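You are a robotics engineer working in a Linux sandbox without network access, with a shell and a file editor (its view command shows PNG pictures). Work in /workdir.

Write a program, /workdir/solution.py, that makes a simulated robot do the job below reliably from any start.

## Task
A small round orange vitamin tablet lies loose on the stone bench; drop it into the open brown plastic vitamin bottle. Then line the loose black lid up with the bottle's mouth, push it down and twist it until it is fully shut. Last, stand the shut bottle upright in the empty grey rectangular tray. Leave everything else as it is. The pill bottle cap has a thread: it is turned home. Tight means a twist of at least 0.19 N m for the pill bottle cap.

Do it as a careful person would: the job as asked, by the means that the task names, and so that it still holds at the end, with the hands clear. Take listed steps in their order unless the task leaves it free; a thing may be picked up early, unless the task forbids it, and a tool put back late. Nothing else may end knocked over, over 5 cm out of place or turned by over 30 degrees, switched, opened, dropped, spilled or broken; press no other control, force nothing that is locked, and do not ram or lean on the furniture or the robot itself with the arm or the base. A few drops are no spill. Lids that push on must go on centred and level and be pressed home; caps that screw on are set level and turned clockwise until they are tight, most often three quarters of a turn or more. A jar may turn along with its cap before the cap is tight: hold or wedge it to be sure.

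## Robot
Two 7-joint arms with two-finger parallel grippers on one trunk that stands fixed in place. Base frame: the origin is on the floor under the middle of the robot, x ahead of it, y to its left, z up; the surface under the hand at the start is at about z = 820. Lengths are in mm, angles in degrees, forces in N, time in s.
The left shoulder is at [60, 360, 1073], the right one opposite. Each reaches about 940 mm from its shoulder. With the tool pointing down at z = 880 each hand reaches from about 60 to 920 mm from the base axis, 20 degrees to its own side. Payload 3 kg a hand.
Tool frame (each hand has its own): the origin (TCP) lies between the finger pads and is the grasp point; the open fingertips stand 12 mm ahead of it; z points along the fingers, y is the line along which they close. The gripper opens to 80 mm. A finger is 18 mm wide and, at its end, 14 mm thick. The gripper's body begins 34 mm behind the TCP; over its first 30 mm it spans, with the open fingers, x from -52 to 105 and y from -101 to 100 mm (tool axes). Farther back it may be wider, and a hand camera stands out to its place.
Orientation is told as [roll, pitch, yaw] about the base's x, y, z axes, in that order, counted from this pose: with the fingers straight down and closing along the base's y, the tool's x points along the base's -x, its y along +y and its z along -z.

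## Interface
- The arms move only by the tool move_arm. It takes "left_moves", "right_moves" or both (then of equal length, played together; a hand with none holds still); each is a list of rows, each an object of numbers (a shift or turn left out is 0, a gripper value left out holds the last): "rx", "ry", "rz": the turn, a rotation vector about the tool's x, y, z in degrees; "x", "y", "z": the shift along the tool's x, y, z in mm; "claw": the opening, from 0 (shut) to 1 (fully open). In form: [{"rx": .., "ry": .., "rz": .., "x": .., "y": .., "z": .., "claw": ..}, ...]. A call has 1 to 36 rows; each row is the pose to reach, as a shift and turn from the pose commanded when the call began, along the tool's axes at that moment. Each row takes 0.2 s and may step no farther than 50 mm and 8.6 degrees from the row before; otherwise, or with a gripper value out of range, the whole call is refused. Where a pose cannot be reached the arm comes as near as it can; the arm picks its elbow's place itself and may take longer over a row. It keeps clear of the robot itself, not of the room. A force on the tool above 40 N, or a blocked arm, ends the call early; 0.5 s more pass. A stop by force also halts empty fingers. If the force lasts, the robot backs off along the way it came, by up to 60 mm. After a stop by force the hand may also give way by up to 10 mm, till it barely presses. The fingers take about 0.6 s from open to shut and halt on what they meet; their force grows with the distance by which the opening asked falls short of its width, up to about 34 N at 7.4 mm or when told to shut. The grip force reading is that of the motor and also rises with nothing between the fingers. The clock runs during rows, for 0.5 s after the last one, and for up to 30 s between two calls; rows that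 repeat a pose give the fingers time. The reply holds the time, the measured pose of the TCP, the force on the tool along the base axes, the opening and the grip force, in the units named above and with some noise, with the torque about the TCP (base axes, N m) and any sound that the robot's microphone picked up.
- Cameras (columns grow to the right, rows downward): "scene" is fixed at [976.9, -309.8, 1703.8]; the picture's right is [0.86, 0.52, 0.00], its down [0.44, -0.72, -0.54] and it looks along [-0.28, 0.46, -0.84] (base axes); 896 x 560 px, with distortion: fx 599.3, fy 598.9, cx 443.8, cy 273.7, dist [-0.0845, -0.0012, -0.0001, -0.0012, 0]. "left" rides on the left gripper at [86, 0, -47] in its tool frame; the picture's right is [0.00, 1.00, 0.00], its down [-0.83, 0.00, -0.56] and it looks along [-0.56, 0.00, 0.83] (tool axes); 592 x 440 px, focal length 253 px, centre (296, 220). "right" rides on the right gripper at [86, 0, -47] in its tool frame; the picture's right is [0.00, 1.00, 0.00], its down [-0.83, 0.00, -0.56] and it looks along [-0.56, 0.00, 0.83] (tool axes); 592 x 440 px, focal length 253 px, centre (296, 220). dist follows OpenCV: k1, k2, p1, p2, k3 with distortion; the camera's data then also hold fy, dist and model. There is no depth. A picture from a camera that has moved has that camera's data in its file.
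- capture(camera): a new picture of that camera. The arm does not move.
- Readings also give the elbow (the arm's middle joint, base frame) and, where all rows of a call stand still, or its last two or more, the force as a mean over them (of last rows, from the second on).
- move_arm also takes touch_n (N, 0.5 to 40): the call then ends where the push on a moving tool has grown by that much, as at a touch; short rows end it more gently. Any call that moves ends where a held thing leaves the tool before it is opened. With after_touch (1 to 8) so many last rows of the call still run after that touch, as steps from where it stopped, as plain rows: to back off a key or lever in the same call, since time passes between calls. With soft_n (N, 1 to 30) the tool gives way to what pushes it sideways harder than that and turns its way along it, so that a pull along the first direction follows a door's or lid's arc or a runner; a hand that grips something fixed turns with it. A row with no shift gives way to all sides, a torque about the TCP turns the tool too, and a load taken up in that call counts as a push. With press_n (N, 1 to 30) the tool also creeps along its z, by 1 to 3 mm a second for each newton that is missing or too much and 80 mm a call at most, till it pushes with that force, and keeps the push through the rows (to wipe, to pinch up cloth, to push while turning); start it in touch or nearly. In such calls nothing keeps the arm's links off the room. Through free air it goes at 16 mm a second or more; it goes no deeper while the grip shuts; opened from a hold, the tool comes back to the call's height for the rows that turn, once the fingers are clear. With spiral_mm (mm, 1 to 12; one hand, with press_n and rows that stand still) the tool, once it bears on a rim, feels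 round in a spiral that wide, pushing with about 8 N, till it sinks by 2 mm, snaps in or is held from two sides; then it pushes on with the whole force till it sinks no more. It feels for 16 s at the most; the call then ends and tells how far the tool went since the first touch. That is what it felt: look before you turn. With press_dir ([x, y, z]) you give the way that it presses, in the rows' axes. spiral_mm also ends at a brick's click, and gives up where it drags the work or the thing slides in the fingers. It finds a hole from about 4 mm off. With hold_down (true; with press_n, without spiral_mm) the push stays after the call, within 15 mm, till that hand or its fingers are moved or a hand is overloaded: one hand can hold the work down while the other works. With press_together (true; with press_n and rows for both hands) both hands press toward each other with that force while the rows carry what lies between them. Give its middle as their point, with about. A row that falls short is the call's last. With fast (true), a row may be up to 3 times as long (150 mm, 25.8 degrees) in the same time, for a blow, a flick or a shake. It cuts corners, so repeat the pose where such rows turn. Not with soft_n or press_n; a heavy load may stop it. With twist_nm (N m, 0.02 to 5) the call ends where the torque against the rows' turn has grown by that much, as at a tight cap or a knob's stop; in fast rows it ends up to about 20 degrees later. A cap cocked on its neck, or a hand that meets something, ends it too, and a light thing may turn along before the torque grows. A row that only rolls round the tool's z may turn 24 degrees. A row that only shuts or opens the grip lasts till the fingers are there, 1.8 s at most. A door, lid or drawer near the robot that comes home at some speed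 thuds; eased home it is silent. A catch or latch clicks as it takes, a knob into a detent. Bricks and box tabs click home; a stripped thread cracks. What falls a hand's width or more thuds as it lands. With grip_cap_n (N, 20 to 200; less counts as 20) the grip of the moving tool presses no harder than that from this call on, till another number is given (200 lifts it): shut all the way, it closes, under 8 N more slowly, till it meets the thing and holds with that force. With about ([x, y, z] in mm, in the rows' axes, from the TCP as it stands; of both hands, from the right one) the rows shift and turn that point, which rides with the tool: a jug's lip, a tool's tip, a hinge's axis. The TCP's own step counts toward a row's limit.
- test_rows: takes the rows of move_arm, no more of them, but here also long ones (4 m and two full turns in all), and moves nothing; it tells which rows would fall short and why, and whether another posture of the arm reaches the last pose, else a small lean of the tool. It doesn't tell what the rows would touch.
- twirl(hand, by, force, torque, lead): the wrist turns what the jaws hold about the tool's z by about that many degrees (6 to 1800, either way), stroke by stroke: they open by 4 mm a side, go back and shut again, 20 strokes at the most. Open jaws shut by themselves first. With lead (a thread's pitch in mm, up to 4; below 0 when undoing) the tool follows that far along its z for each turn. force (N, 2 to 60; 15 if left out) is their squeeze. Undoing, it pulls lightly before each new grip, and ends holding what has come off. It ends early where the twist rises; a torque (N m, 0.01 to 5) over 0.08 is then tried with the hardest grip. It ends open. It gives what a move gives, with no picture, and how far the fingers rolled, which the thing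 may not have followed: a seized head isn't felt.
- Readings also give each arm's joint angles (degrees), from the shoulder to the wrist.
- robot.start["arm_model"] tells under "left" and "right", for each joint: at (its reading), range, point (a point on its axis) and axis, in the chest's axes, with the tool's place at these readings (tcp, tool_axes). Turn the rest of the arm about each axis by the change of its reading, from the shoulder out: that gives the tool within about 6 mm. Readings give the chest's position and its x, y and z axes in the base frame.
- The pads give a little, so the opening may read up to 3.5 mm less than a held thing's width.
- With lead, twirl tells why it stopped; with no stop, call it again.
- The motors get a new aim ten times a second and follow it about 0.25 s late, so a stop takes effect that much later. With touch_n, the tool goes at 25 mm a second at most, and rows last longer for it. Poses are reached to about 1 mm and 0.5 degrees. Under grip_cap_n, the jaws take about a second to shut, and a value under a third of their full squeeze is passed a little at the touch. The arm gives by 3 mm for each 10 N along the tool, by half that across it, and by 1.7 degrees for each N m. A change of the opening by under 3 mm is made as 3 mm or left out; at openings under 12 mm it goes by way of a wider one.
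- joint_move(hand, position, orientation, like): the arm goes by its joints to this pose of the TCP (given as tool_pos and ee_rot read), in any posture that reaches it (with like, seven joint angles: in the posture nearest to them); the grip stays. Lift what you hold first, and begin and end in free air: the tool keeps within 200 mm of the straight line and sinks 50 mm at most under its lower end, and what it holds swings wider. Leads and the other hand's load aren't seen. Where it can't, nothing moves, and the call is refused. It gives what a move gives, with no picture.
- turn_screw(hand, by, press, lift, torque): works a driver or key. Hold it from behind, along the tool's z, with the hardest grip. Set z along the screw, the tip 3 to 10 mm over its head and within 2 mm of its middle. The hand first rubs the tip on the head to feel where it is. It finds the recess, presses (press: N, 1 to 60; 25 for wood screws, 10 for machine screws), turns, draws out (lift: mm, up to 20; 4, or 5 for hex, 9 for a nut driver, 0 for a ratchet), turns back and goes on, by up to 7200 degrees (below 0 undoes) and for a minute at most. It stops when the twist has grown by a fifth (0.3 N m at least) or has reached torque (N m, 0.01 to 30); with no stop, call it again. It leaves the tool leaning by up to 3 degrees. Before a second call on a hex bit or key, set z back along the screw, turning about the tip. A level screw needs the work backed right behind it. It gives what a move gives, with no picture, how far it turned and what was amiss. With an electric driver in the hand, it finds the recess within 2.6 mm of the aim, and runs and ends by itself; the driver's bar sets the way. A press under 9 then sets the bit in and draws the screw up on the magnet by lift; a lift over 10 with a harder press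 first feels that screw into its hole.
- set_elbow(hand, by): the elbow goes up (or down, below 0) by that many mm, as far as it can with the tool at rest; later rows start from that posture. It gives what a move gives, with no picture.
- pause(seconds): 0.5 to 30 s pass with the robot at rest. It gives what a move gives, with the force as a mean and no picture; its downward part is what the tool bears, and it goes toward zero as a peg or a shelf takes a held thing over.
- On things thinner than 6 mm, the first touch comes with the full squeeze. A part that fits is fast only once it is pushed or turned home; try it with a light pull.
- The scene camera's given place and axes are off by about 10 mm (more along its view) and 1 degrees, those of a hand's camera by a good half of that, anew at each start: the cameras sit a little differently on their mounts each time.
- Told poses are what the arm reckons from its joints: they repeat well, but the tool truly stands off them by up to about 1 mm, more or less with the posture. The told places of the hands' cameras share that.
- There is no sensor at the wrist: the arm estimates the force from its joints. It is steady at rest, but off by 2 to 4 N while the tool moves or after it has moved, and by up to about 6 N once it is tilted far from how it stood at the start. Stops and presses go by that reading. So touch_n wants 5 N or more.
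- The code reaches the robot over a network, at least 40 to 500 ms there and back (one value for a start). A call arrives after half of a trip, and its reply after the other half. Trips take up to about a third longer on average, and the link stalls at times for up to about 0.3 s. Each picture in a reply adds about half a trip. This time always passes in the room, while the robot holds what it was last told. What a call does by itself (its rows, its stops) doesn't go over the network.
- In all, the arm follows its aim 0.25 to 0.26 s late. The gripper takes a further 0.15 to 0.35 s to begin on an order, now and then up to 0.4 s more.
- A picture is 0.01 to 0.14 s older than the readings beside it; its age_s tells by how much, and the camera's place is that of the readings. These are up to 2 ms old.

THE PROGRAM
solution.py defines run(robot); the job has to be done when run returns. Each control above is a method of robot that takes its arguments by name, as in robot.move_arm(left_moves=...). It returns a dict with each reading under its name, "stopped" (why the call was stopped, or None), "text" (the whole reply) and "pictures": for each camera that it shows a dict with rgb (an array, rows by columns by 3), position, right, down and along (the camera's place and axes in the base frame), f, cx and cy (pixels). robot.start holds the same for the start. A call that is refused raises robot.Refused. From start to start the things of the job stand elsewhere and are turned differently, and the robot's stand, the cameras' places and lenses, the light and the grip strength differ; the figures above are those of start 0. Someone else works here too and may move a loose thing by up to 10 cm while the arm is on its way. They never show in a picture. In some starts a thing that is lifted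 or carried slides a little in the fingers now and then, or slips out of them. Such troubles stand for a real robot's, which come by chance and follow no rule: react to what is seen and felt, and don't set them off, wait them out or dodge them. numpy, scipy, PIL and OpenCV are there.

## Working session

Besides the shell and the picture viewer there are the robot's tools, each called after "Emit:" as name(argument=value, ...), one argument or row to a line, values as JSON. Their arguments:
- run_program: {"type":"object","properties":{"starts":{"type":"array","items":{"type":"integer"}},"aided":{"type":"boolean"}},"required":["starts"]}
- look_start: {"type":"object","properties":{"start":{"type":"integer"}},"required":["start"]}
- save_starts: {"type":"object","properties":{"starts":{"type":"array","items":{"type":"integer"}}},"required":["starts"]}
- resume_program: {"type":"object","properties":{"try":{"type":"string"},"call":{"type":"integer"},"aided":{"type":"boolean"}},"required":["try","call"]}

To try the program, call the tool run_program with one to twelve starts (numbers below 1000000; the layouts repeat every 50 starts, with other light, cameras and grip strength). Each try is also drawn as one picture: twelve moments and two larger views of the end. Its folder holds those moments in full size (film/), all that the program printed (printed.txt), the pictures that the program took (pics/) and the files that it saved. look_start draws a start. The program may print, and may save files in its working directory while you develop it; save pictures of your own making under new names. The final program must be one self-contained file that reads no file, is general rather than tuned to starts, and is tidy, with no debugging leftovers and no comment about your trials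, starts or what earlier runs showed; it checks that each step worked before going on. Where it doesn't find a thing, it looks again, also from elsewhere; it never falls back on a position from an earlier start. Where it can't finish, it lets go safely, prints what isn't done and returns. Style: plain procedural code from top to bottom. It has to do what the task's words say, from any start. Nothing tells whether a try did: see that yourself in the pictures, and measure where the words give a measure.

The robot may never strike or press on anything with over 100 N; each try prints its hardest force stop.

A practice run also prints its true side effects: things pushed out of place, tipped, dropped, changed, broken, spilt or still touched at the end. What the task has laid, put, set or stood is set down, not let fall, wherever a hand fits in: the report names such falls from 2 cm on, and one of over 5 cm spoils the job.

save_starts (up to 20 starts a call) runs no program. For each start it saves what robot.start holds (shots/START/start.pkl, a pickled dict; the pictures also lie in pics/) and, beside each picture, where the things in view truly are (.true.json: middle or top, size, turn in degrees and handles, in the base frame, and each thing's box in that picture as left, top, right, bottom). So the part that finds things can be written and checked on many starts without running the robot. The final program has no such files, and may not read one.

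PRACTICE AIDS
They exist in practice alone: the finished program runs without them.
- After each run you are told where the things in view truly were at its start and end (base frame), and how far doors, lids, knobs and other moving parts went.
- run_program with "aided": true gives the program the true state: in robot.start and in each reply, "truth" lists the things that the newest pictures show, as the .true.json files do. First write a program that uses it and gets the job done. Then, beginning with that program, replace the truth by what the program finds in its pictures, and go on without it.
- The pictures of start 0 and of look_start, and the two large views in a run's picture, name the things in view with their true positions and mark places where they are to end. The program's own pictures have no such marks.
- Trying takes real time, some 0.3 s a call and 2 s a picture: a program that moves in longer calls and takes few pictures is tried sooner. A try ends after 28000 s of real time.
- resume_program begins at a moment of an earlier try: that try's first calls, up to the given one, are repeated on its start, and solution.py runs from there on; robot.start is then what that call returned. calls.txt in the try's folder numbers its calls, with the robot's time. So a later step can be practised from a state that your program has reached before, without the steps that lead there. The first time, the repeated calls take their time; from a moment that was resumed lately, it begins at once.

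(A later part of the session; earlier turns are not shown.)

```bash
cd /workdir && ls && wc -l src/*.py && cat src/head.py src/motion.py
```

```text
build.sh
crop.py
e1.py
e2.py
e3.py
e4.py
e5.py
e6.py
ed.py
kin.py
lib0.py
lib1.py
mkres.py
mont.py
mounts.pkl
ov.py
ov2.py
pics
runs
sh2.sh
shots
show.sh
slips.sh
solution.py
src
src_bak1
src_bak2
src_bak3
src_bak4
start0
t1.py
t10.py
t11.py
t12.py
t13.py
t14.py
t15.py
t16.py
t17.py
t18.py
t19.py
t2.py
t20.py
t3.py
t4.py
t5.py
t6.py
t7.py
t8.py
t9.py
tab.py
turned.py
v
vis.py
   58 src/cal.py
   31 src/debug.py
   34 src/fit.py
   94 src/head.py
  619 src/job.py
  210 src/motion.py
  420 src/vision.py
 1466 total
"""Drop the tablet into the bottle, screw the cap on tight and stand the bottle in the tray.

Lengths are in mm and angles in degrees, in the robot's base frame.
"""
import itertools

import cv2
import numpy as np
from scipy.ndimage import gaussian_filter1d, map_coordinates
from scipy.optimize import least_squares, minimize
from scipy.spatial.transform import Rotation

BENCH = 820.0
UP = np.array([0.0, 0.0, 1.0])
DOWN = np.diag([-1.0, 1.0, -1.0])
SHOULDER = {"left": np.array([60.0, 360.0, 1073.0]), "right": np.array([60.0, -360.0, 1073.0])}
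SIDE = {"left": 1, "right": -1}

# The part of the bench that is mapped from above.
MAP_CORNER = np.array([460.0, -700.0])
MAP_SIZE = np.array([560, 1460])

# Round things are stacks of convex parts, each a list of (height, radius).
BOTTLE_BODY = [(0, 20), (4, 21.9), (54.5, 21.9), (64, 18), (66, 18)]
SHAPES = {
    "tablet": [[(0, 8.3), (1, 9.05), (4.7, 9.05), (5.7, 8.3)]],
    "cap": [[(0, 18.6), (14.7, 18.6), (15.7, 18)]],
    "bottle": [BOTTLE_BODY, [(66, 15.65), (80, 15.65)]],
}
CAPPED_BOTTLE = [BOTTLE_BODY, [(66, 18), (68, 18.6), (82.7, 18.6), (83.7, 18)]]
MOUTH = BENCH + 80
TRAY_HALF = np.array([108.5, 63.5])
TRAY_RIM = BENCH + 35
TRAY_FLOOR = BENCH + 4

# Camera poses of the left hand, mirrored for the right: x, y, z, yaw, pitch.
SURVEY = [(600, 430, 1100, 20, -10), (700, 330, 1030, 80, 0), (690, 260, 1160, 0, 0), (700, 230, 1030, -80, 0),
          (640, 100, 1100, -20, -15)]
SECOND_SURVEY = [(680, 520, 1080, 30, 0), (760, 330, 1060, 0, -10), (580, 260, 1060, 0, -15), (700, 60, 1060, -40, 0)]
THIRD_SURVEY = [(640, 560, 1040, 60, 0), (780, 440, 1020, -20, 0), (620, 300, 1020, -60, 0), (740, 170, 1020, 20, 0),
                (600, 40, 1020, -70, 0)]

CRUISE = BENCH + 180    # an empty hand passes over everything at this height
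EASY_POSTURE = [0, -24, 0, 136, 0, 68, 0]
JAWS = {"tablet": 38, "cap": 54, "bottle": 64}
GRIPPED = {"tablet": (14, 20.5), "cap": (33, 39.5), "bottle": (39.5, 43.7)}  # the openings of a proper grip
GENTLE = 20             # N, the grip for carrying
HEADINGS = (-90, -75, -105)
STROKE = 36             # how far the cap is turned in one hold while it is tightened
TIGHT = 0.55            # N m as read; the wrists' own friction adds up to 0.25 to the cap's twist
FIRM = 0.3              # N m through whole strokes: a weak grip slips round the shut cap
TIPPING = 85            # how far the hand swings to right a fallen thing; the rest it settles itself
TIPPING_PITCHES = {"cap": (34,), "bottle": (4, 14, 24)}

robot = None
readings = {}   # the robot's newest readings
wound = {}      # each hand's yaw, counted through whole turns
mount = {}      # each hand camera's mount error: shift and turn in its own axes
room = {}       # the bench's front edge and the free space over it
known = {}      # where the loose things of the job were last seen
held = {}       # for each hand that holds something: what, and where it was taken from
lost = {}       # where the hand was when a thing slipped out of it
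tried = []      # the hands and yaws tried since the last grip that took
done = set()    # the steps that are finished


class Setback(Exception):
    """A step did not work; the hands let go and the bench is looked over again."""


def unit(angle):
    return np.array([np.cos(np.radians(angle)), np.sin(np.radians(angle))])


def bearing(vector):
    return np.degrees(np.arctan2(vector[1], vector[0]))


def distance(a, b):
    return np.hypot(a[0] - b[0], a[1] - b[1])


def at_height(point, z):
    return np.array([point[0], point[1], z], float)


def ramp(value, low, high):
    return np.clip((value - low) / (high - low), 0, 1)


def peak(before, at, after):
    """Where a parabola through three samples peaks, counted from the middle one."""
    return 0.5 * (before - after) / np.minimum(before - 2 * at + after, -1e-9)


# ---------------------------------------------------------------- moving

def rotation(yaw, pitch):
    """The tool's axes: turned by yaw, the fingers leaning by pitch from straight down toward the yaw's direction."""
    return Rotation.from_euler("ZY", [yaw, -pitch], degrees=True).as_matrix() @ DOWN


def tool(hand):
    axes = Rotation.from_euler("xyz", readings[hand + "_ee_rot"], degrees=True).as_matrix() @ DOWN
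    return np.array(readings[hand + "_tool_pos"], float), axes


def attitude(hand):
    axes = tool(hand)[1]
    yaw = wound[hand] + (bearing(axes[:, 1]) - 90 - wound[hand] + 180) % 360 - 180
    return yaw, np.degrees(np.arctan2(axes[:2, 2] @ unit(yaw), -axes[2, 2]))


def gap_of(hand):
    return readings[hand + "_width"]


def play(hand, rows, **options):
    readings.update(robot.move_arm(**{hand + "_moves": rows}, **options))
    return readings["stopped"]


def move(hand, point=None, yaw=None, pitch=None, gap=None, step=40, **options):
    """Goes in a straight line. With touch_n it tells whether it touched; any other stop is a setback."""
    point = tool(hand)[0] if point is None else np.array(point, float)
    goal = np.array([now if wanted is None else wanted for wanted, now in zip((yaw, pitch), attitude(hand))])
    share = 0
    while share < 1:
        (start, axes), angles = tool(hand), np.array(attitude(hand))
        count = int(max(np.linalg.norm(point - start) / step, np.abs(goal - angles).sum() / 8)) + 1
        rows = []
        for share in np.arange(1, min(count, 35) + 1) / count:
            turn = Rotation.from_matrix(axes.T @ rotation(*(angles + share * (goal - angles)))).as_rotvec(degrees=True)
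            rows.append(dict(zip(("x", "y", "z", "rx", "ry", "rz"), [*map(float, (point - start) @ axes * share),
                                                                     *map(float, turn)])))
            if gap is not None:
                rows[-1]["claw"] = gap / 80
        stopped = play(hand, rows + rows[-1:], **options)
        moved = 1 - np.linalg.norm(point - tool(hand)[0]) / max(np.linalg.norm(point - start), 1e-6)
        wound[hand] = angles[0] + (np.clip(moved, 0, share) if stopped else share) * (goal[0] - angles[0])
        if hand in held and (gap_of(hand) < held[hand]["gap"] - 8 or "left the tool" in str(stopped)):
            name = held.pop(hand)["name"]
            lost[name] = tool(hand)[0]
            raise Setback(f"the {name} slipped out of the fingers")
        if stopped and "touch_n" in options:
            return True
        if stopped:
            raise Setback(f"the {hand} hand was stopped: {stopped}")
    if np.linalg.norm(point - tool(hand)[0]) > 12 or np.abs(goal - attitude(hand)).max() > 10:
        raise Setback(f"the {hand} hand fell short of where it was sent")
    return False


def settle(hand, point, yaw, pitch):
    """Goes to a pose and takes out what error is left."""
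    for _ in range(3):
        move(hand, point, yaw, pitch, step=12)
        if distance(tool(hand)[0], point) < 0.35:
            break


def travel(hand, point, yaw, pitch=0, gap=None):
    """Takes an empty hand to a pose by way of free air."""
    start = tool(hand)[0]
    if distance(start, point) > 30 or abs(yaw - attitude(hand)[0]) > 20:
        if start[2] < CRUISE - 5:
            move(hand, drawn_in(hand, at_height(start, CRUISE), *attitude(hand)))
        move(hand, drawn_in(hand, at_height(point, max(point[2], CRUISE)), yaw, pitch), yaw, pitch, gap)
    if np.linalg.norm(tool(hand)[0] - point) > 3 or abs(yaw - attitude(hand)[0]) > 2:
        move(hand, point, yaw, pitch, gap)


def back_off(hand, by):
    point, axes = tool(hand)
    move(hand, point - by * axes[:, 2], step=20)


def park(hand):
    """Takes an empty hand out of the way, and brings its elbow back if that has wandered round."""
    point = [480.0, 380.0 * SIDE[hand], 1120.0]
    travel(hand, np.array(point), 0, 0, 80)
    if abs(readings[hand + "_joint angles"][0]) > 60:
        readings.update(robot.joint_move(hand=hand, position=point, orientation=[0, 0, 0], like=EASY_POSTURE))


def other(hand):
    return "left" if hand == "right" else "right"


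def set_jaws(hand, gap, force=200):
    play(hand, [{"claw": float(gap) / 80}] * 2, grip_cap_n=force)


def grasp(hand, name, force):
    set_jaws(hand, 0, force)
    if not GRIPPED[name][0] < gap_of(hand) < GRIPPED[name][1]:
        raise Setback(f"the fingers shut to {gap_of(hand):.0f} mm, not on the {name}")


def let_go(hand, name):
    """Opens the fingers. The bottle can cling to a pad; a small dip beside it strips it off."""
    if name == "bottle":
        set_jaws(hand, gap_of(hand) + 10)
        move(hand, tool(hand)[0] - 5 * UP, step=2.5)
    set_jaws(hand, JAWS[name])


def look(hand):
    view = make_view(robot.capture(camera=hand)["pictures"][hand], hand, tool(hand), gap_of(hand))
    if hand in held:
        mask_out(view, np.vstack(held_solid(hand, held[hand]["offset"], 1.5)))
    return view


# ---------------------------------------------------------------- choosing poses

def azimuth(hand, point):
    return bearing(point[:2] - SHOULDER[hand][:2])


def stretch(hand, point, yaw, pitch):
    """How far the wrist's middle is from the shoulder in that pose."""
    along = rotation(yaw, pitch)[:, 2]
    arm = point - 207 * along - SHOULDER[hand]
    return np.hypot(arm @ along, np.linalg.norm(np.cross(arm, along)) - 88)


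def reaches(hand, point, yaw, pitch, slack=0):
    """Whether the wrist is in easy reach and its joints well within their ranges; leaning back, only from outside."""
    return stretch(hand, point, yaw, pitch) < 700 + slack and (
        (55 if pitch < -20 else -200) < SIDE[hand] * (yaw - azimuth(hand, point)) < 110 + slack)


def least_pitch(hand, points, yaw, most_pitch, slack=0):
    """The least lean with which the hand reaches all these points, or None."""
    return next((pitch for pitch in range(0, most_pitch + 1, 4)
                 if all(reaches(hand, point, yaw, pitch, slack) for point in points)), None)


def drawn_in(hand, point, yaw, pitch):
    """The point, or if that is too far the nearest one toward the shoulder."""
    return point - at_height(unit(azimuth(hand, point)), 0) * max(stretch(hand, point, yaw, pitch) - 705, 0) * 1.1


def hand_points(gap):
    """Points on the outside of the fingers, the gripper's body, the camera and the wrist, in the tool's axes."""
    fingers = [(x, side * (gap / 2 + y), z) for x in (-9, 9) for side in (-1, 1)
               for y, z in ((0, 12), (14, 12), (18, -10), (35, -30))]
    body = [(side * x, y, z) for side in (-1, 1) for x, z in ((20, -34), (27, -75)) for y in np.linspace(-101, 101, 13)]
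    fittings = [(x, y, z) for y in (-16, 16) for x, z in ((-53, -42), (-53, -78), (-35, -42), (95, -47),
                                                          (109, -65), (72, -61), (50, -80))]
    wrist = [(*50 * unit(angle), z) for angle in range(0, 360, 45) for z in (-110, -160, -210)]
    return np.array(fingers + body + fittings + wrist)


def crowding(points, apart_from, margin):
    """A cost that grows as points come within a margin of things, or within 8 mm above them."""
    heights = points[:, 2] - BENCH
    cells = (points[:, :2] - MAP_CORNER) / 4
    level = np.maximum(heights - 8, 0) // 10
    gaps = map_coordinates(room["free"], [level, cells[:, 0], cells[:, 1]], order=0, mode="nearest")
    cost = 0.2 * (np.maximum(margin - gaps, 0) ** 2).sum()
    for name, place in known.items():
        if name in apart_from:
            continue
        if name == "tray":
            beside, top = np.abs(outside_tray(points, place)) - 2, TRAY_RIM - BENCH
        elif is_lying(place):
            beside, top = distance(points.T, place) - height_of(name) / 2 - 10, 2 * radius_of(name)
        else:
            beside, top = distance(points.T, place) - radius_of(name), height_of(name)
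        cost += (np.maximum(margin - np.maximum(beside, (heights - top) * margin / 8), 0) ** 2).sum()
    return cost


def hand_crowding(point, yaw, pitch, gap, apart_from):
    points = point + hand_points(gap) @ rotation(yaw, pitch).T
    return crowding(points, apart_from, 20) + 1e4 * (points[16:, 2].min() < BENCH + 2)


def retry_cost(hand, yaw):
    """Keeps a grip that did not work from being tried over and over in the same way."""
    return 120 * sum(hand == tried_hand and abs(yaw - tried_yaw) < 25 for tried_hand, tried_yaw in tried)


def choose_grip(name, points, gap, hands=("left", "right"), most_pitch=40):
    """The hand, yaw and pitch that serve best at all these points: in reach, leaning little, clear of things."""
    choices = []
    for hand, swing in itertools.product(hands, range(-100, 101, 10)):
        yaw = np.mean([azimuth(hand, point) for point in points]) + swing
        pitch = least_pitch(hand, points, yaw, most_pitch)
        if pitch is not None:
            cost = sum(hand_crowding(point, yaw, pitch, gap, [name]) for point in points)
            cost += 4 * pitch + 0.2 * abs(swing) + 0.3 * distance(points[0], SHOULDER[hand])
            choices.append((cost + retry_cost(hand, yaw), hand, yaw, pitch))
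    return min(choices)[1:] if choices else None


def carry_height(name, start, end):
    """The lowest lift that takes a thing over what lies between two places, and a cost for that way."""
    way = np.linspace(start[:2], end[:2], int(distance(start, end) / 10) + 2)
    return min((crowding(np.c_[way, np.full(len(way), BENCH + lift)], [name], radius_of(name) + 8) + lift, lift)
               for lift in (15, 25, 48, 95))[::-1]
```

```bash
cd /workdir && sed -n 1,480p src/job.py
```

```text
# ---------------------------------------------------------------- looking round

def sweep(hand, poses):
    """Pictures of the hand's half of the bench; the poses are given for the left hand."""
    park(other(hand))
    views = []
    for x, y, z, yaw, pitch in poses:
        travel(hand, np.array([x, y * SIDE[hand], z]), yaw * SIDE[hand], pitch, 80)
        views.append(look(hand))
    return views


def first_survey():
    """Calibrates both hand cameras, finds the things and maps what else stands on the bench."""
    views = []
    for hand in ("right", "left"):
        mount[hand] = np.zeros(6)
        own = sweep(hand, SURVEY)
        if not calibrate(hand, own):
            own += sweep(hand, SECOND_SURVEY)
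            if not calibrate(hand, own):
                raise Setback(f"the {hand} camera could not be calibrated")
        views += own
    heights, room["front"] = height_map(views)
    find_all(views)
    cells = MAP_CORNER + 4 * np.indices(heights.shape).transpose(1, 2, 0)
    for name, place in known.items():
        heights[outside_tray(cells, place) < 45 if name == "tray"
                else distance(cells.transpose(2, 0, 1), place) < radius_of(name) + 32] = 0
    room["free"] = 4 * np.array([cv2.distanceTransform((heights <= max(level, 20)).astype(np.uint8), cv2.DIST_L2, 3)
                                 for level in range(0, 140, 10)]).clip(0, 100)


def needed():
    return ["tray", "bottle"] + ["cap"] * ("cap on" not in done) + ["tablet"] * ("tablet in" not in done)


def find_all(views):
    """Finds the things anew, and looks from other places for any that is missing."""
    known.clear()
    for poses in (None, SECOND_SURVEY, THIRD_SURVEY):
        if poses:
            views = sweep("left", poses) + sweep("right", poses)
        for name in needed():
            place = known[name] if name in known else find(name, views)
            if place is not None:
                known[name] = place
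        if len(known) == len(needed()):
            break
    if "tablet in" in done and "cap on" not in done:
        spilt = find("tablet", views)
        if spilt is not None:
            known["tablet"] = spilt
            done.discard("tablet in")


def where(name):
    if name not in known:
        raise Setback(f"the {name} was not found")
    return known[name]


def look_at(hand, name):
    """Takes a new look at a thing and tells how far it is from where it was thought to be."""
    before = where(name)
    place = find(name, [look(hand)], before, 140)
    if place is None:
        raise Setback(f"the {name} is not where it was")
    known[name] = place
    if is_lying(place) != is_lying(before):
        return np.inf
    if name == "tray" or not is_lying(place):
        return distance(place, before)
    if name == "cap":
        place[2] = before[2] + (place[2] - before[2] + 90) % 180 - 90
    return distance(place, before) + 25 * distance(unit(place[2]), unit(before[2]))


# ---------------------------------------------------------------- picking up and setting down

def handle_of(name, place):
    """The part that a thing is held by: the shut, standing bottle by its cap, so that it cannot sag far."""
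    return "cap" if "cap on" in done and not is_lying(place) else name


def grip_point(name, place, yaw, pitch):
    """Where the tool's middle goes to hold a thing."""
    foot, axis = foot_and_axis(name, place)
    if name == "bottle":
        return foot + (78 if handle_of(name, place) == "cap" else 52 + 6 * axis[2]) * axis
    reach = 12 if is_lying(place) else (1 if name == "tablet" else 6) + 9 * np.sin(np.radians(pitch))
    return foot + reach * axis - 12 * rotation(yaw, pitch)[:, 2]


def home_in(hand, name, yaw, pitch):
    """Brings the open hand over a thing with two looks on the way; False if the thing has been moved."""
    park(other(hand))
    tried.append((hand, yaw))
    pitch = next((lean for lean in range(0, pitch, 4)
                  if reaches(hand, grip_point(name, known[name], yaw, lean), yaw, lean)), pitch)
    along = rotation(yaw, pitch)[:, 2]
    top = max(np.vstack(placed(name, known[name]))[:, 2].max() - grip_point(name, known[name], yaw, pitch)[2], 0)
    for above, tolerance in ((90, 12), (36, 5)):
        travel(hand, grip_point(name, known[name], yaw, pitch) - (above + top) * along, yaw, pitch, JAWS[name])
        if look_at(hand, name) > tolerance:
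            return False
    return True


def close_on(hand, name, yaw, pitch):
    """Feels its way down to the thing under the open hand, grips it and notes how it sits in the hand."""
    aim, along = grip_point(name, known[name], yaw, pitch), rotation(yaw, pitch)[:, 2]
    if abs(pitch - attitude(hand)[1]) > 2:
        move(hand, aim - 36 * along, yaw, pitch)
    if name == "tablet":
        move(hand, aim - 9 * along, yaw, pitch, step=12, touch_n=12)
        move(hand, aim + 4 * along, yaw, pitch, step=2, touch_n=6)
        if tool(hand)[0][2] > aim[2] + 2.5:
            raise Setback("the fingers met something before they reached the tablet")
        move(hand, at_height(aim, tool(hand)[0][2] + 0.8), yaw, pitch)
    elif move(hand, aim, yaw, pitch, step=8, touch_n=10):
        raise Setback(f"the fingers met something before they reached the {name}")
    grasp(hand, handle_of(name, known[name]), GENTLE)
    tried.clear()
    (point, axes), (foot, axis) = tool(hand), foot_and_axis(name, known[name])
    held[hand] = {"name": name, "gap": gap_of(hand), "from": known.pop(name)[:2], "axis": axis @ axes * [1, 0, 1],
                  "offset": np.append((foot - point) @ axes * [1, 0, 1], 0)}


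def pick(hand, name, yaw, pitch):
    """Grips a thing where it is; False if it has been moved."""
    if home_in(hand, name, yaw, pitch):
        close_on(hand, name, yaw, pitch)
    return hand in held


def held_pose(hand, offset, axes=None):
    """The held thing's foot and axis, from its shift in the tool's axes and its swing between the pads."""
    axes = tool(hand)[1] if axes is None else axes
    swung = axes @ Rotation.from_euler("y", offset[3], degrees=True).as_matrix()
    return tool(hand)[0] + swung @ offset[:3], swung @ held[hand]["axis"]


def held_solid(hand, offset, margin=0):
    shape = [[(height + margin * np.sign(height - 3), radius + margin) for height, radius in part]
             for part in shape_of(held[hand]["name"])]
    return solid(shape, *held_pose(hand, offset))


def underside(hand, axes=None):
    """The point below the held thing's middle, at the height of its lowest part; or as it would be with these axes."""
    points = np.vstack(solid(shape_of(held[hand]["name"]), *held_pose(hand, held[hand]["offset"], axes)))
    return at_height((points.min(0) + points.max(0)) / 2, points[:, 2].min())


def check_hold(hand):
    """Measures anew how the held thing sits, as it may have slid; tells its tilt."""
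    view, offset = look(hand), held[hand]["offset"]
    mask_fingers(view, 0.5)
    level, share = fit_solid([view], lambda xy: held_solid(hand, [*xy, *offset[2:]]), offset[:2], (3,))
    free, free_share = fit_solid([view], lambda numbers: held_solid(hand, numbers), offset, (10, 6, 3))
    DEBUG.append(("hold", offset.round(1), level.round(2), round(share, 2), free.round(1), round(free_share, 2)))
    if free_share > max(share - 0.05, 0.7) and np.abs(free - offset)[:3].max() < 15:
        held[hand]["offset"] = free
    elif share > 0.7:
        held[hand]["offset"] = np.array([*level, *offset[2:]])
    return np.degrees(np.arccos(min(held_pose(hand, held[hand]["offset"])[1][2], 1)))


def carry(hand, place, z, step=25, **options):
    """Moves the held thing's underside to a height and a place; with no place, straight up or down."""
    under = underside(hand)
    return move(hand, tool(hand)[0] + at_height(under if place is None else place, z) - under, step=step, **options)


def carry_low(hand, place):
    """Takes a thing that has just been gripped to a place, no higher over the bench than it has to go."""
    lift = carry_height(held[hand]["name"], held[hand]["from"], place)[0]
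    carry(hand, None, BENCH + lift, step=10)
    carry(hand, place, BENCH + lift)


def set_down(hand, place):
    """Lowers the held thing till it rests at a place, lets go and draws the hand away."""
    name, floor = held[hand]["name"], floor_at(place)
    if underside(hand)[2] > floor + 12:
        carry(hand, place, floor + 8, step=6, touch_n=7)
    touched = carry(hand, place, floor - 8, step=2, touch_n=6)
    under, axis = underside(hand), held_pose(hand, held[hand]["offset"])[1]
    if not touched or under[2] > floor + 22:
        carry(hand, None, under[2] + 10)
        raise Setback(f"the {name} did not come to rest at the height of the bench")
    del held[hand]
    known[name] = under[:2] if abs(axis[2]) > 0.7 else np.append(under[:2], bearing(axis))
    let_go(hand, name)
    withdraw(hand)


def withdraw(hand):
    """Opens an empty hand, draws it back along its fingers and brings it upright in free air."""
    if gap_of(hand) < 50 and tool(hand)[0][2] < MOUTH + 30:
        set_jaws(hand, gap_of(hand) + 25)
    if tool(hand)[0][2] < CRUISE - 30:
        back_off(hand, 70 if abs(attitude(hand)[1]) > 45 else 45)
        move(hand, drawn_in(hand, tool(hand)[0] + 60 * UP, *attitude(hand)))
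    yaw, pitch = attitude(hand)
    if abs(pitch) > 45:
        move(hand, at_height(tool(hand)[0], CRUISE + 10), yaw - 25 * SIDE[hand] * (pitch < 0), 0)


def shift(name, place):
    """Moves a standing thing to another place on the bench."""
    grip = choose_grip(name, [grip_point(name, point, 0, 0) for point in (known[name], place)], JAWS[name])
    if grip is None:
        raise Setback(f"the {name} is out of reach")
    hand, yaw, pitch = grip
    if pick(hand, name, yaw, pitch):
        carry_low(hand, place)
        set_down(hand, place)


# ---------------------------------------------------------------- righting what has fallen

def pose_cost(hand, name, point, yaw, pitch):
    """How poor a pose is for gripping or letting go, with the way into it."""
    if not reaches(hand, point, yaw, pitch):
        return 1e5
    return sum(hand_crowding(point - back * rotation(yaw, pitch)[:, 2], yaw, pitch, JAWS[name], [name])
               for back in (0, 40)) + 0.3 * abs(yaw - azimuth(hand, point))


def best_tipping_grip(name, place):
    """Cost, hand, yaw and pitch of a grip on a fallen thing, and how far it can be tipped up in that grip."""
    grips = []
    for hand, pitch in itertools.product(SIDE, TIPPING_PITCHES[name] + (0,)):
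        for yaw in place[2] % 180 + np.arange(-360, 181, 180) if is_lying(place) else range(-90, 91, 15):
            tips = pitch > 0 and (not is_lying(place) or unit(yaw) @ unit(place[2]) < 0)
            cost = pose_cost(hand, name, grip_point(name, place, yaw, pitch), yaw, pitch)
            grips.append((cost + retry_cost(hand, yaw) + 400 * (not tips), hand, yaw, pitch,
                          tips * (TIPPING - max([0, *place[3:]]))))
    return min(grips)


def best_tipped_pose(hand, pitch):
    """Cost, place, tool's point and yaw for setting the held thing down at that pitch, ready for the next grip."""
    name, poses = held[hand]["name"], []
    for spot in itertools.product(range(int(room["front"]) + 60, 761, 35), range(-210, 211, 35)):
        cost = 0.3 * distance(spot, held[hand]["from"]) + 5 * carry_height(name, spot, spot)[1]
        cost += 1e3 * (outside_tray(np.array(spot), where("tray")) < 40)
        for yaw in azimuth(hand, np.array(spot)) + SIDE[hand] * np.array((-100, 0, 70, 85, 100)):
            point = tool(hand)[0] + at_height(spot, BENCH) - underside(hand, rotation(yaw, pitch))
            axis = held_pose(hand, held[hand]["offset"], rotation(yaw, pitch))[1]
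            total = cost + pose_cost(hand, name, point, yaw, pitch)
            if total < 1e4 and abs(axis[2]) < 0.7:
                total += best_tipping_grip(name, np.array([*spot, bearing(axis)]))[0]
            poses.append((total, spot, tuple(point), yaw))
    return min(poses)


def roll_clear(hand, yaw, pitch):
    """If the lying bottle leaves no room for a finger, rolls it off under the fingertips; tells whether it did."""
    place, axes = known["bottle"], rotation(yaw, pitch)
    fingers = np.vstack([hand_points(gap)[:16] for gap in (2 * radius_of("bottle"), JAWS["bottle"])])
    left, right = (crowding(grip_point("bottle", place, yaw, pitch) + fingers[side * fingers[:, 1] > 0] @ axes.T,
                            ["bottle"], 8) for side in (1, -1))
    if abs(left - right) < 30 or is_leaning(place):
        return False
    away = np.sign(right - left) * axes[:, 1]
    tips = hand_points(0)[:16] @ rotation(*attitude(hand)).T
    top = at_height(place, floor_at(place) + 2 * radius_of("bottle") - tips[:, 2].min())
    top -= 11 * away + 10 * at_height(unit(place[2]), 0)
    move(hand, top + 12 * UP, gap=2, step=10)
    if not move(hand, top - 5 * UP, step=2, touch_n=6):
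        raise Setback("the fingertips met no bottle")
    move(hand, tool(hand)[0] - 1.5 * UP)
    move(hand, tool(hand)[0] + 44 * away, step=4)
    move(hand, tool(hand)[0] + 15 * UP, step=4)
    return True


def tip_up(name):
    """Gives a fallen thing a quarter turn toward upright; where it lies awkwardly, only turns it round."""
    cost, hand, yaw, pitch, tipping = best_tipping_grip(name, known[name])
    if cost > 1e4:
        raise Setback(f"the {name} has fallen where it is out of reach")
    upturned = not is_lying(known[name])
    if not home_in(hand, name, yaw, pitch) or name == "bottle" and roll_clear(hand, yaw, pitch):
        return
    close_on(hand, name, yaw, pitch)
    if upturned:
        held[hand]["offset"][:3] += height_of(name) * held[hand]["axis"]
        held[hand]["axis"] *= -1
    cost, spot, point, new_yaw = best_tipped_pose(hand, pitch - tipping)
    if cost > 1e4:
        raise Setback(f"there is no room to turn the {name} over")
    corners = [[*tool(hand)[0][:2], yaw, pitch], [*point[:2], new_yaw, 0], [*point[:2], new_yaw, pitch - tipping]]
    way = np.vstack([np.linspace(corners[0], corners[1], 16), np.linspace(corners[1], corners[2], 5)])
    load = (np.vstack(held_solid(hand, held[hand]["offset"]))[::9] - tool(hand)[0]) @ tool(hand)[1]
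    z = min(BENCH + np.linalg.norm(load, axis=1).max() + np.array((12, 25, 50, 75, 100)), key=lambda z: z + sum(
        hand_crowding(at_height(pose, z), *pose[2:], JAWS[name], [])
        + crowding(at_height(pose, z) + load @ rotation(*pose[2:]).T, [], 15) for pose in way))
    for pose in corners:
        move(hand, at_height(pose, z), *pose[2:], step=20)
    set_down(hand, np.array(spot, float))


# ---------------------------------------------------------------- a place to work

def holder_pose(place, heading):
    """The right hand holds the bottle's body from the side that the heading points to."""
    return at_height(place, BENCH + 49), heading, -75


def turner_pose(place, heading, turned):
    """The left hand holds the cap from the far side and swings round the bottle's axis."""
    return at_height(place, BENCH + 85), heading + 16 - turned, 60


def twisting_cost(place, heading):
    loose = ["bottle", "cap", "tablet"]
    poses = [holder_pose(place, heading)] + [turner_pose(place, heading, turned) for turned in (0, STROKE)]
    return abs(heading + 90) + sum(hand_crowding(point - back * rotation(yaw, pitch)[:, 2], yaw, pitch, 60, loose)
                                   for point, yaw, pitch in poses for back in (0, 35))


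def spot_cost(place):
    """How poor a place is for the bottle while the steps that are left are done on it."""
    cost = min(twisting_cost(place, heading) for heading in HEADINGS)
    cost += 10 * max(room["front"] + 60 - place[0], 0) + 10 * max(place[0] - 750, place[1] - 30, -200 - place[1], 0)
    cost += 1e3 * (outside_tray(place, where("tray")) < 50)
    if "cap on" not in done:
        cost += 1e3 * (not reaches("left", at_height(place, MOUTH + 65), 0, 0))
        cost += sum(10 * max(95 - distance(place, known[name]), 0) for name in ("cap", "tablet") if name in known)
    return cost


def bottle_is_ready():
    """Whether the bottle stands where both hands can work on it; if not, it is brought there."""
    place = where("bottle")
    if is_lying(place):
        tip_up("bottle")
        return False
    if spot_cost(place) < 120:
        return True
    spots = [np.array(spot, float) for spot in itertools.product(range(620, 751, 15), range(-200, 31, 15))]
    spot = min(spots, key=lambda spot: spot_cost(spot) + carry_height("bottle", place, spot)[1]
               + 0.1 * distance(spot, place) + max(room["front"] + 110 - spot[0], 0))
    if spot_cost(place) < spot_cost(spot) + 60:
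        return True
    shift("bottle", spot)
    return False


# ---------------------------------------------------------------- the four steps

def over_mouth(hand, height, yaw, most_pitch):
    """Takes the held thing over the bottle, follows the bottle if that has been moved and tells the thing's tilt."""
    for _ in range(4):
        goal = at_height(known["bottle"], MOUTH + height)
        pitch = least_pitch(hand, [goal], yaw, most_pitch, 10)
        if is_lying(known["bottle"]) or pitch is None:
            break
        move(hand, goal, yaw, pitch, step=25)
        tilt = check_hold(hand)
        if look_at(hand, "bottle") < 4:
            return tilt
    raise Setback("the bottle is no longer where this hand can work on it")


def drop_tablet():
    if "tablet" not in known and "tablet" in lost and distance(lost["tablet"], where("bottle")) < 30:
        print("The tablet slipped over the bottle's mouth and is nowhere on the bench: taking it to be inside.")
        done.add("tablet in")
        return
    if not bottle_is_ready():
        return
    grip = choose_grip("tablet", [grip_point("tablet", where("tablet"), 0, 0)], JAWS["tablet"])
    if grip is None:
        raise Setback("the tablet is out of reach")
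    hand, yaw, pitch = grip
    if not pick(hand, "tablet", yaw, pitch):
        return
    carry(hand, None, MOUTH + 15, step=20)
    over_mouth(hand, 45, azimuth(hand, known["bottle"]), 40)
    yaw, pitch = attitude(hand)
    carry(hand, known["bottle"], MOUTH + 4 + 9 * np.sin(np.radians(pitch)), step=10, touch_n=8)
    if colour_share([look(hand)], "brown", placed("bottle", known["bottle"])[1:]) < 0.55:
        raise Setback("the tablet is not over the bottle's mouth")
    del held[hand]
    set_jaws(hand, 30)
    done.add("tablet in")
    back_off(hand, 30)
    travel(hand, drawn_in(hand, at_height(known["bottle"] + 60 * unit(yaw), CRUISE), yaw, pitch), yaw, pitch, 80)
    if find("tablet", [look(hand)]) is not None:
        done.remove("tablet in")
        raise Setback("the tablet fell beside the bottle")


def seat_cap(yaw):
    """Lines the held cap up with the mouth and lowers it; if it lands on the rim, feels round for the neck."""
    for _ in range(5):
        if over_mouth("left", 65, yaw, 0) > 4:
            raise Setback("the cap has slid and sits askew in the fingers")
        level = at_height(known["bottle"], MOUTH) + tool("left")[0] - underside("left")
        settle("left", level + 2.5 * UP, yaw, 0)
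        move("left", level - 16 * UP, yaw, 0, step=2, touch_n=7)
        DEBUG.append(("seat", (tool("left")[0] - level).round(1)))
        if tool("left")[0][2] > level[2] - 6.5:
            play("left", [{}] * 3, press_n=8, spiral_mm=3)
            DEBUG.append(("seat", "spiral", (tool("left")[0] - level).round(1)))
        if level[2] - 8 < tool("left")[0][2] < level[2] - 2.5:
            carry("left", None, MOUTH - 16, step=2, touch_n=7)
            DEBUG.append(("seat", "deeper", (tool("left")[0] - level).round(1)))
        if tool("left")[0][2] < level[2] - 14:
            raise Setback("the cap met no bottle")
        if tool("left")[0][2] < level[2] - 6.5:
            return
        unload("left")
    raise Setback("the cap does not go over the bottle's neck")


def unload(hand):
    """Takes the push off a hand that has been pressing down."""
    play(hand, [{"z": -4.0}, {"z": -8.0}, {"z": -12.0}])


def screw_on(yaw):
    """Presses the seated cap down and turns it clockwise till the bottle turns along."""
    set_jaws("left", 0)
    rows = [{}] * 3 + [{"rz": 8.0 * count} for count in range(1, 34)]
    stopped = play("left", rows, press_n=20, about=[*map(float, held["left"]["offset"][:2]), 0.0])
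    wound["left"] = yaw - (130 if stopped else 264)
    del held["left"]
    done.add("cap on")
    unload("left")
    let_go("left", "bottle")
    back_off("left", 50)
    look_at("left", "bottle")


def put_cap_on():
    if is_lying(where("cap")):
        tip_up("cap")
        return
    if not bottle_is_ready():
        return
    grip = choose_grip("cap", [grip_point("cap", known["cap"], 0, 0)], JAWS["cap"], ["left"], 0)
    if grip is None:
        spots = [known["bottle"] + 120 * unit(angle) for angle in range(60, 121, 15)]
        shift("cap", min(spots, key=lambda spot: carry_height("cap", spot, spot)[1]))
        return
    if not home_in("left", "cap", *grip[1:]):
        return
    if is_upturned(look("left"), known["cap"]):
        tip_up("cap")
        return
    close_on("left", "cap", *grip[1:])
    carry("left", None, MOUTH + 15, step=20)
    yaw = azimuth("left", known["bottle"]) + 104
    seat_cap(yaw)
    screw_on(yaw)


def twist():
    """Half the difference of the two wrists' torques about the bottle's axis."""
    return (readings["left_ft_torque"][2] - readings["right_ft_torque"][2]) / 2


def twist_home(place, heading):
    """Turns the cap on the held bottle stroke by stroke; tells whether it got tight."""
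    firm_strokes = 0
    for _ in range(12):
        grasp("left", "cap", 200)
        slack, twists = twist(), []
        for turned in range(3, STROKE + 1, 3):
            move("left", *turner_pose(place, heading, turned))
            twists.append(twist() - slack)
            DEBUG.append(("twist", turned, round(twist() - slack, 2)))
            tight = sum(twists[-3:]) > 3 * TIGHT
```

```bash
cd /workdir && sed -n 480,620p src/job.py; cat src/debug.py; cat build.sh ed.py mkres.py show.sh sh2.sh slips.sh
```

```text
            tight = sum(twists[-3:]) > 3 * TIGHT
            if tight:
                break
        set_jaws("left", JAWS["bottle"])
        firm_strokes += np.median(twists) > FIRM
        if tight or firm_strokes == 3:
            return True
        move("left", *turner_pose(place, heading, 0))
    return False


def tighten_cap():
    if not bottle_is_ready():
        return
    heading = min(HEADINGS, key=lambda heading: twisting_cost(known["bottle"], heading))
    park("right")
    travel("left", at_height(known["bottle"], MOUTH + 65), heading + 16, 0, JAWS["bottle"])
    if look_at("left", "bottle") > 8:
        return
    seen_by_left = known["bottle"]
    waiting = at_height(seen_by_left - 130 * unit(heading), CRUISE)
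    travel("left", waiting, heading + 16)
    point, yaw, pitch = holder_pose(known["bottle"], heading)
    along = rotation(yaw, pitch)[:, 2]
    travel("right", at_height(point - 90 * along, CRUISE), yaw + 25, -15, 80)
    move("right", point - 90 * along + 60 * UP, yaw, pitch)
    move("right", point - 70 * along, yaw, pitch, step=15)
    if look_at("right", "bottle") > 5:
        withdraw("right")
        return
    if move("right", holder_pose(known["bottle"], heading)[0], yaw, pitch, step=8, touch_n=12):
        raise Setback("the right hand met something on its way to the bottle")
    grasp("right", "bottle", 200)
    point, yaw, pitch = turner_pose(seen_by_left, heading, 0)
    move("left", point - 70 * rotation(yaw, pitch)[:, 2], yaw, pitch)
    if move("left", point, yaw, pitch, step=8, touch_n=12):
        raise Setback("the left hand met something on its way to the cap")
    tight = twist_home(seen_by_left, heading)
    withdraw("left")
    travel("left", waiting, heading + 16)
    let_go("right", "bottle")
    withdraw("right")
    if not tight:
        raise Setback("the cap turns without getting tight")
    done.add("cap tight")


def spot_in_tray():
    """The middle of the tray, or a place nearer to the robot in it if the middle is far."""
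    tray = where("tray")
    spots = [tray[:2] + along * unit(tray[2]) for along in (0, -30, 30, -55, 55)]
    return min(spots, key=lambda spot: max(distance(spot, SHOULDER["left"]), 760) + max(room["front"] + 40 - spot[0], 0))


def look_into_tray(hand):
    park(other(hand))
    yaw = azimuth(hand, where("tray"))
    travel(hand, drawn_in(hand, at_height(known["tray"][:2] - 70 * unit(yaw), CRUISE + 40), yaw, 0), yaw, 0, 80)
    look_at(hand, "tray")


def stand_in_tray():
    if is_lying(where("bottle")):
        tip_up("bottle")
        return
    look_into_tray("left")
    points = [grip_point("bottle", place, 0, 0) for place in (known["bottle"], spot_in_tray())]
    grip = choose_grip("bottle", points, JAWS["bottle"])
    if grip is None:
        if bottle_is_ready():
            raise Setback("the tray is out of reach")
        return
    hand, yaw, pitch = grip
    if not pick(hand, "bottle", yaw, pitch):
        return
    way = np.linspace(held[hand]["from"], spot_in_tray(), 100)
    way = way[outside_tray(way, known["tray"]) > 45]
    if len(way) > 10:
        carry_low(hand, way[-1])
        if carry(hand, None, BENCH + 7, step=4, touch_n=6):
            print("The bottle has slid in the fingers: taking a new hold.")
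            set_down(hand, way[-1])
            return
    carry(hand, None, TRAY_RIM + 24, step=15)
    carry(hand, spot_in_tray(), TRAY_RIM + 24)
    if look_at(hand, "tray") > 25:
        raise Setback("the tray is no longer under the bottle")
    set_down(hand, spot_in_tray())
    look_into_tray(hand)
    look_at(hand, "bottle")
    if not is_lying(known["bottle"]) and outside_tray(known["bottle"], known["tray"]) < -20:
        done.add("in tray")


def free_hands():
    """Puts back whatever a hand still holds and takes both hands clear of the bench."""
    for hand in ("left", "right"):
        try:
            if hand in held and gap_of(hand) > held[hand]["gap"] - 8:
                place, under = held[hand]["from"], underside(hand)
                z = max(under[2], BENCH + carry_height(held[hand]["name"], under, place)[0] + 10)
                carry(hand, None, z, step=15)
                carry(hand, place, z)
                set_down(hand, place)
        except (Setback, robot.Refused) as trouble:
            print("While putting it back:", trouble)
        held.pop(hand, None)
        try:
            withdraw(hand)
            park(hand)
        except (Setback, robot.Refused) as trouble:
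            print("While drawing back:", trouble)


def run(given_robot):
    global robot
    robot = given_robot
    for state in (readings, room, known, held, lost, tried, done):
        state.clear()
    readings.update(robot.start)
    wound.update(left=0.0, right=0.0)
    steps = {"tablet in": drop_tablet, "cap on": put_cap_on, "cap tight": tighten_cap, "in tray": stand_in_tray}
    setbacks, unsure = 0, False
    for _ in range(80):
        try:
            if "free" not in room:
                first_survey()
            elif unsure:
                find_all(sweep("left", SURVEY) + sweep("right", SURVEY))
            unsure = False
            next(step for name, step in steps.items() if name not in done)()
        except (Setback, robot.Refused) as trouble:
            print("Setback:", trouble)
            free_hands()
            setbacks, unsure = setbacks + 1, True
        if len(done) == len(steps) or setbacks == 14:
            break
    free_hands()
    missing = [name for name in steps if name not in done]
    print("Not done: " + ", ".join(missing) if missing else "The shut bottle stands in the tray with the tablet in it.")

import pickle, builtins, traceback, time as _time
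OUT=[]; VIEWS=[]
class _D(list):
    def append(self,x):
        if x[0] in('hold','seat','twist'): OUT.append('        '+' '.join(map(str,x)))
        elif x[0]!='tray' and x[2]>.35: OUT.append('            '+' '.join(map(str,x)))
DEBUG=_D()
np.set_printoptions(precision=1,suppress=True)
def print(*a):
    OUT.append('>>> '+' '.join(map(str,a))); builtins.print(round(readings.get('time',0)),*a)
_play,_make,_run,_find=play,make_view,run,find
NCALL=[0]
def play(hand,rows,**o):
    s=_play(hand,rows,**o); r=readings; NCALL[0]+=1
    fs=[f.name for f in traceback.extract_stack()[:-1] if f.name not in('run','move','<module>')][-3:]
    ex=[l for l in r['text'].split('\n') if not l.startswith(('left_','right_','time','chest','left joints','right joints','left joint','right joint'))]
    OUT.append(f"{NCALL[0]:3d} {r['time']:6.1f} {'/'.join(fs)} {hand[0]} {r[hand+'_tool_pos']} {np.round(attitude(hand))} F{r[hand+'_wrist_force']} w{r[hand+'_width']} g{r[hand+'_gripper_force']} q{np.round(r[hand+'_joint angles']).astype(int)} {ex or ''}")
    if ex and any(w in ' '.join(ex) for w in('thud','crack','left the')): builtins.print(round(r['time']),ex)
    return s
def make_view(picture,hand,pose,gap):
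    NCALL[0]+=1; OUT.append(f'{NCALL[0]:3d} view {len(VIEWS)} {hand}')
    VIEWS.append(dict(pic=picture,hand=hand,pose=pose,gap=gap,done=set(done),known=dict(known),held=pickle.loads(pickle.dumps(held)),tag=[f.name for f in traceback.extract_stack()[:-1]][-4:]))
    return _make(picture,hand,pose,gap)
def find(name,views,*a):
    p=_find(name,views,*a); OUT.append(f'        find {name} in {len(views)} -> {p}'); return p
def run(r):
    try: _run(r)
    except Exception: builtins.print(traceback.format_exc()); OUT.append(traceback.format_exc())
    finally:
        open('out.txt','w').write('\n'.join(OUT)+'\n'); pickle.dump(dict(views=VIEWS,mount=mount,room=room),open('log.pkl','wb'))
cd /workdir
if [ "$1" = final ]; then cat src/head.py src/vision.py src/motion.py src/job.py | grep -v 'DEBUG.append' > solution.py
else cat src/head.py src/vision.py src/motion.py src/job.py src/debug.py $2 > solution.py; fi
python3 -m pyflakes solution.py 2>/dev/null; python3 -c "import solution"
def sub(s,old,new):
    assert s.count(old)==1,(old,s.count(old)); return s.replace(old,new)
def between(s,a,b,new):
    i=s.index(a); j=s.index(b,i) if b else len(s); return s[:i]+new+s[j:]
class F:
    def __init__(s,n): s.p=f'/workdir/src/{n}.py'; s.t=open(s.p).read()
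    def sub(s,a,b): s.t=sub(s.t,a,b); return s
    def between(s,a,b,c): s.t=between(s.t,a,b,c); return s
    def save(s): open(s.p,'w').write(s.t)
"""usage: mkres.py run 'done,list' [extra.py]: dev build that takes mount and room from an earlier try and starts with a new survey"""
import sys,pickle,zlib,base64,os
L=pickle.load(open(f'runs/{sys.argv[1]}/log.pkl','rb'))
blob=base64.b64encode(zlib.compress(pickle.dumps(dict(mount=L['mount'],room=L['room'],known=L['views'][10]['known'])))).decode()
open('/tmp/res.py','w').write(f'''
import zlib,base64
S=pickle.loads(zlib.decompress(base64.b64decode("{blob}")))
def prepare(): pass
def first_survey():
    mount.update(S['mount']); room.update(S['room']); done.update({[d for d in sys.argv[2].split(',') if d]}); known.update(S['known'])
    prepare()
    free_hands()
    find_all(sweep("left", SURVEY) + sweep("right", SURVEY))
'''+(open(sys.argv[3]).read() if len(sys.argv)>3 else ''))
os.system('sh build.sh dev /tmp/res.py')
# usage: show.sh run from to   (call numbers)
awk -v a=$2 -v b=$3 '{ if ($1 ~ /^[0-9]+$/ && substr($0,1,4) !~ /^    /) n=$1; if (n>=a && n<=b) print }' runs/$1/out.txt | sed -e 's/_run_module_as_main\///; s/_run_code\///; s/ q\[[^]]*\]//; s/the commanded pose.*//' | cut -c1-${4:-170}
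awk -v a=$2 -v b=$3 '{ if ($1 ~ /^[0-9]+$/ && substr($0,1,4) !~ /^    / && $2 != "view") t=$2; if (t>=a && t<=b) print }' runs/$1/out.txt | grep -v "sweep/" | sed -e 's/_run_module_as_main\///; s/_run_code\///; s/the commanded pose.*//; s/ F\[[^]]*\]//' | cut -c1-${4:-175}
for r in "$@"; do echo "== $r"; awk '/close_on\/grasp/ {g=$2" "$5$6$7} /^ *[0-9]+ +[0-9.]+ / {last=$0} /slipped|has slid/ {split(last,a," "); print "  grip",g,"| slip",a[2],a[3],a[5] a[6] a[7]; w=1; n=$4} w && $1=="find" && $2==n {print "     ->",$0; w=0}' runs/$r/out.txt | sed 's/_run_code\///; s/  */ /g'; done
```

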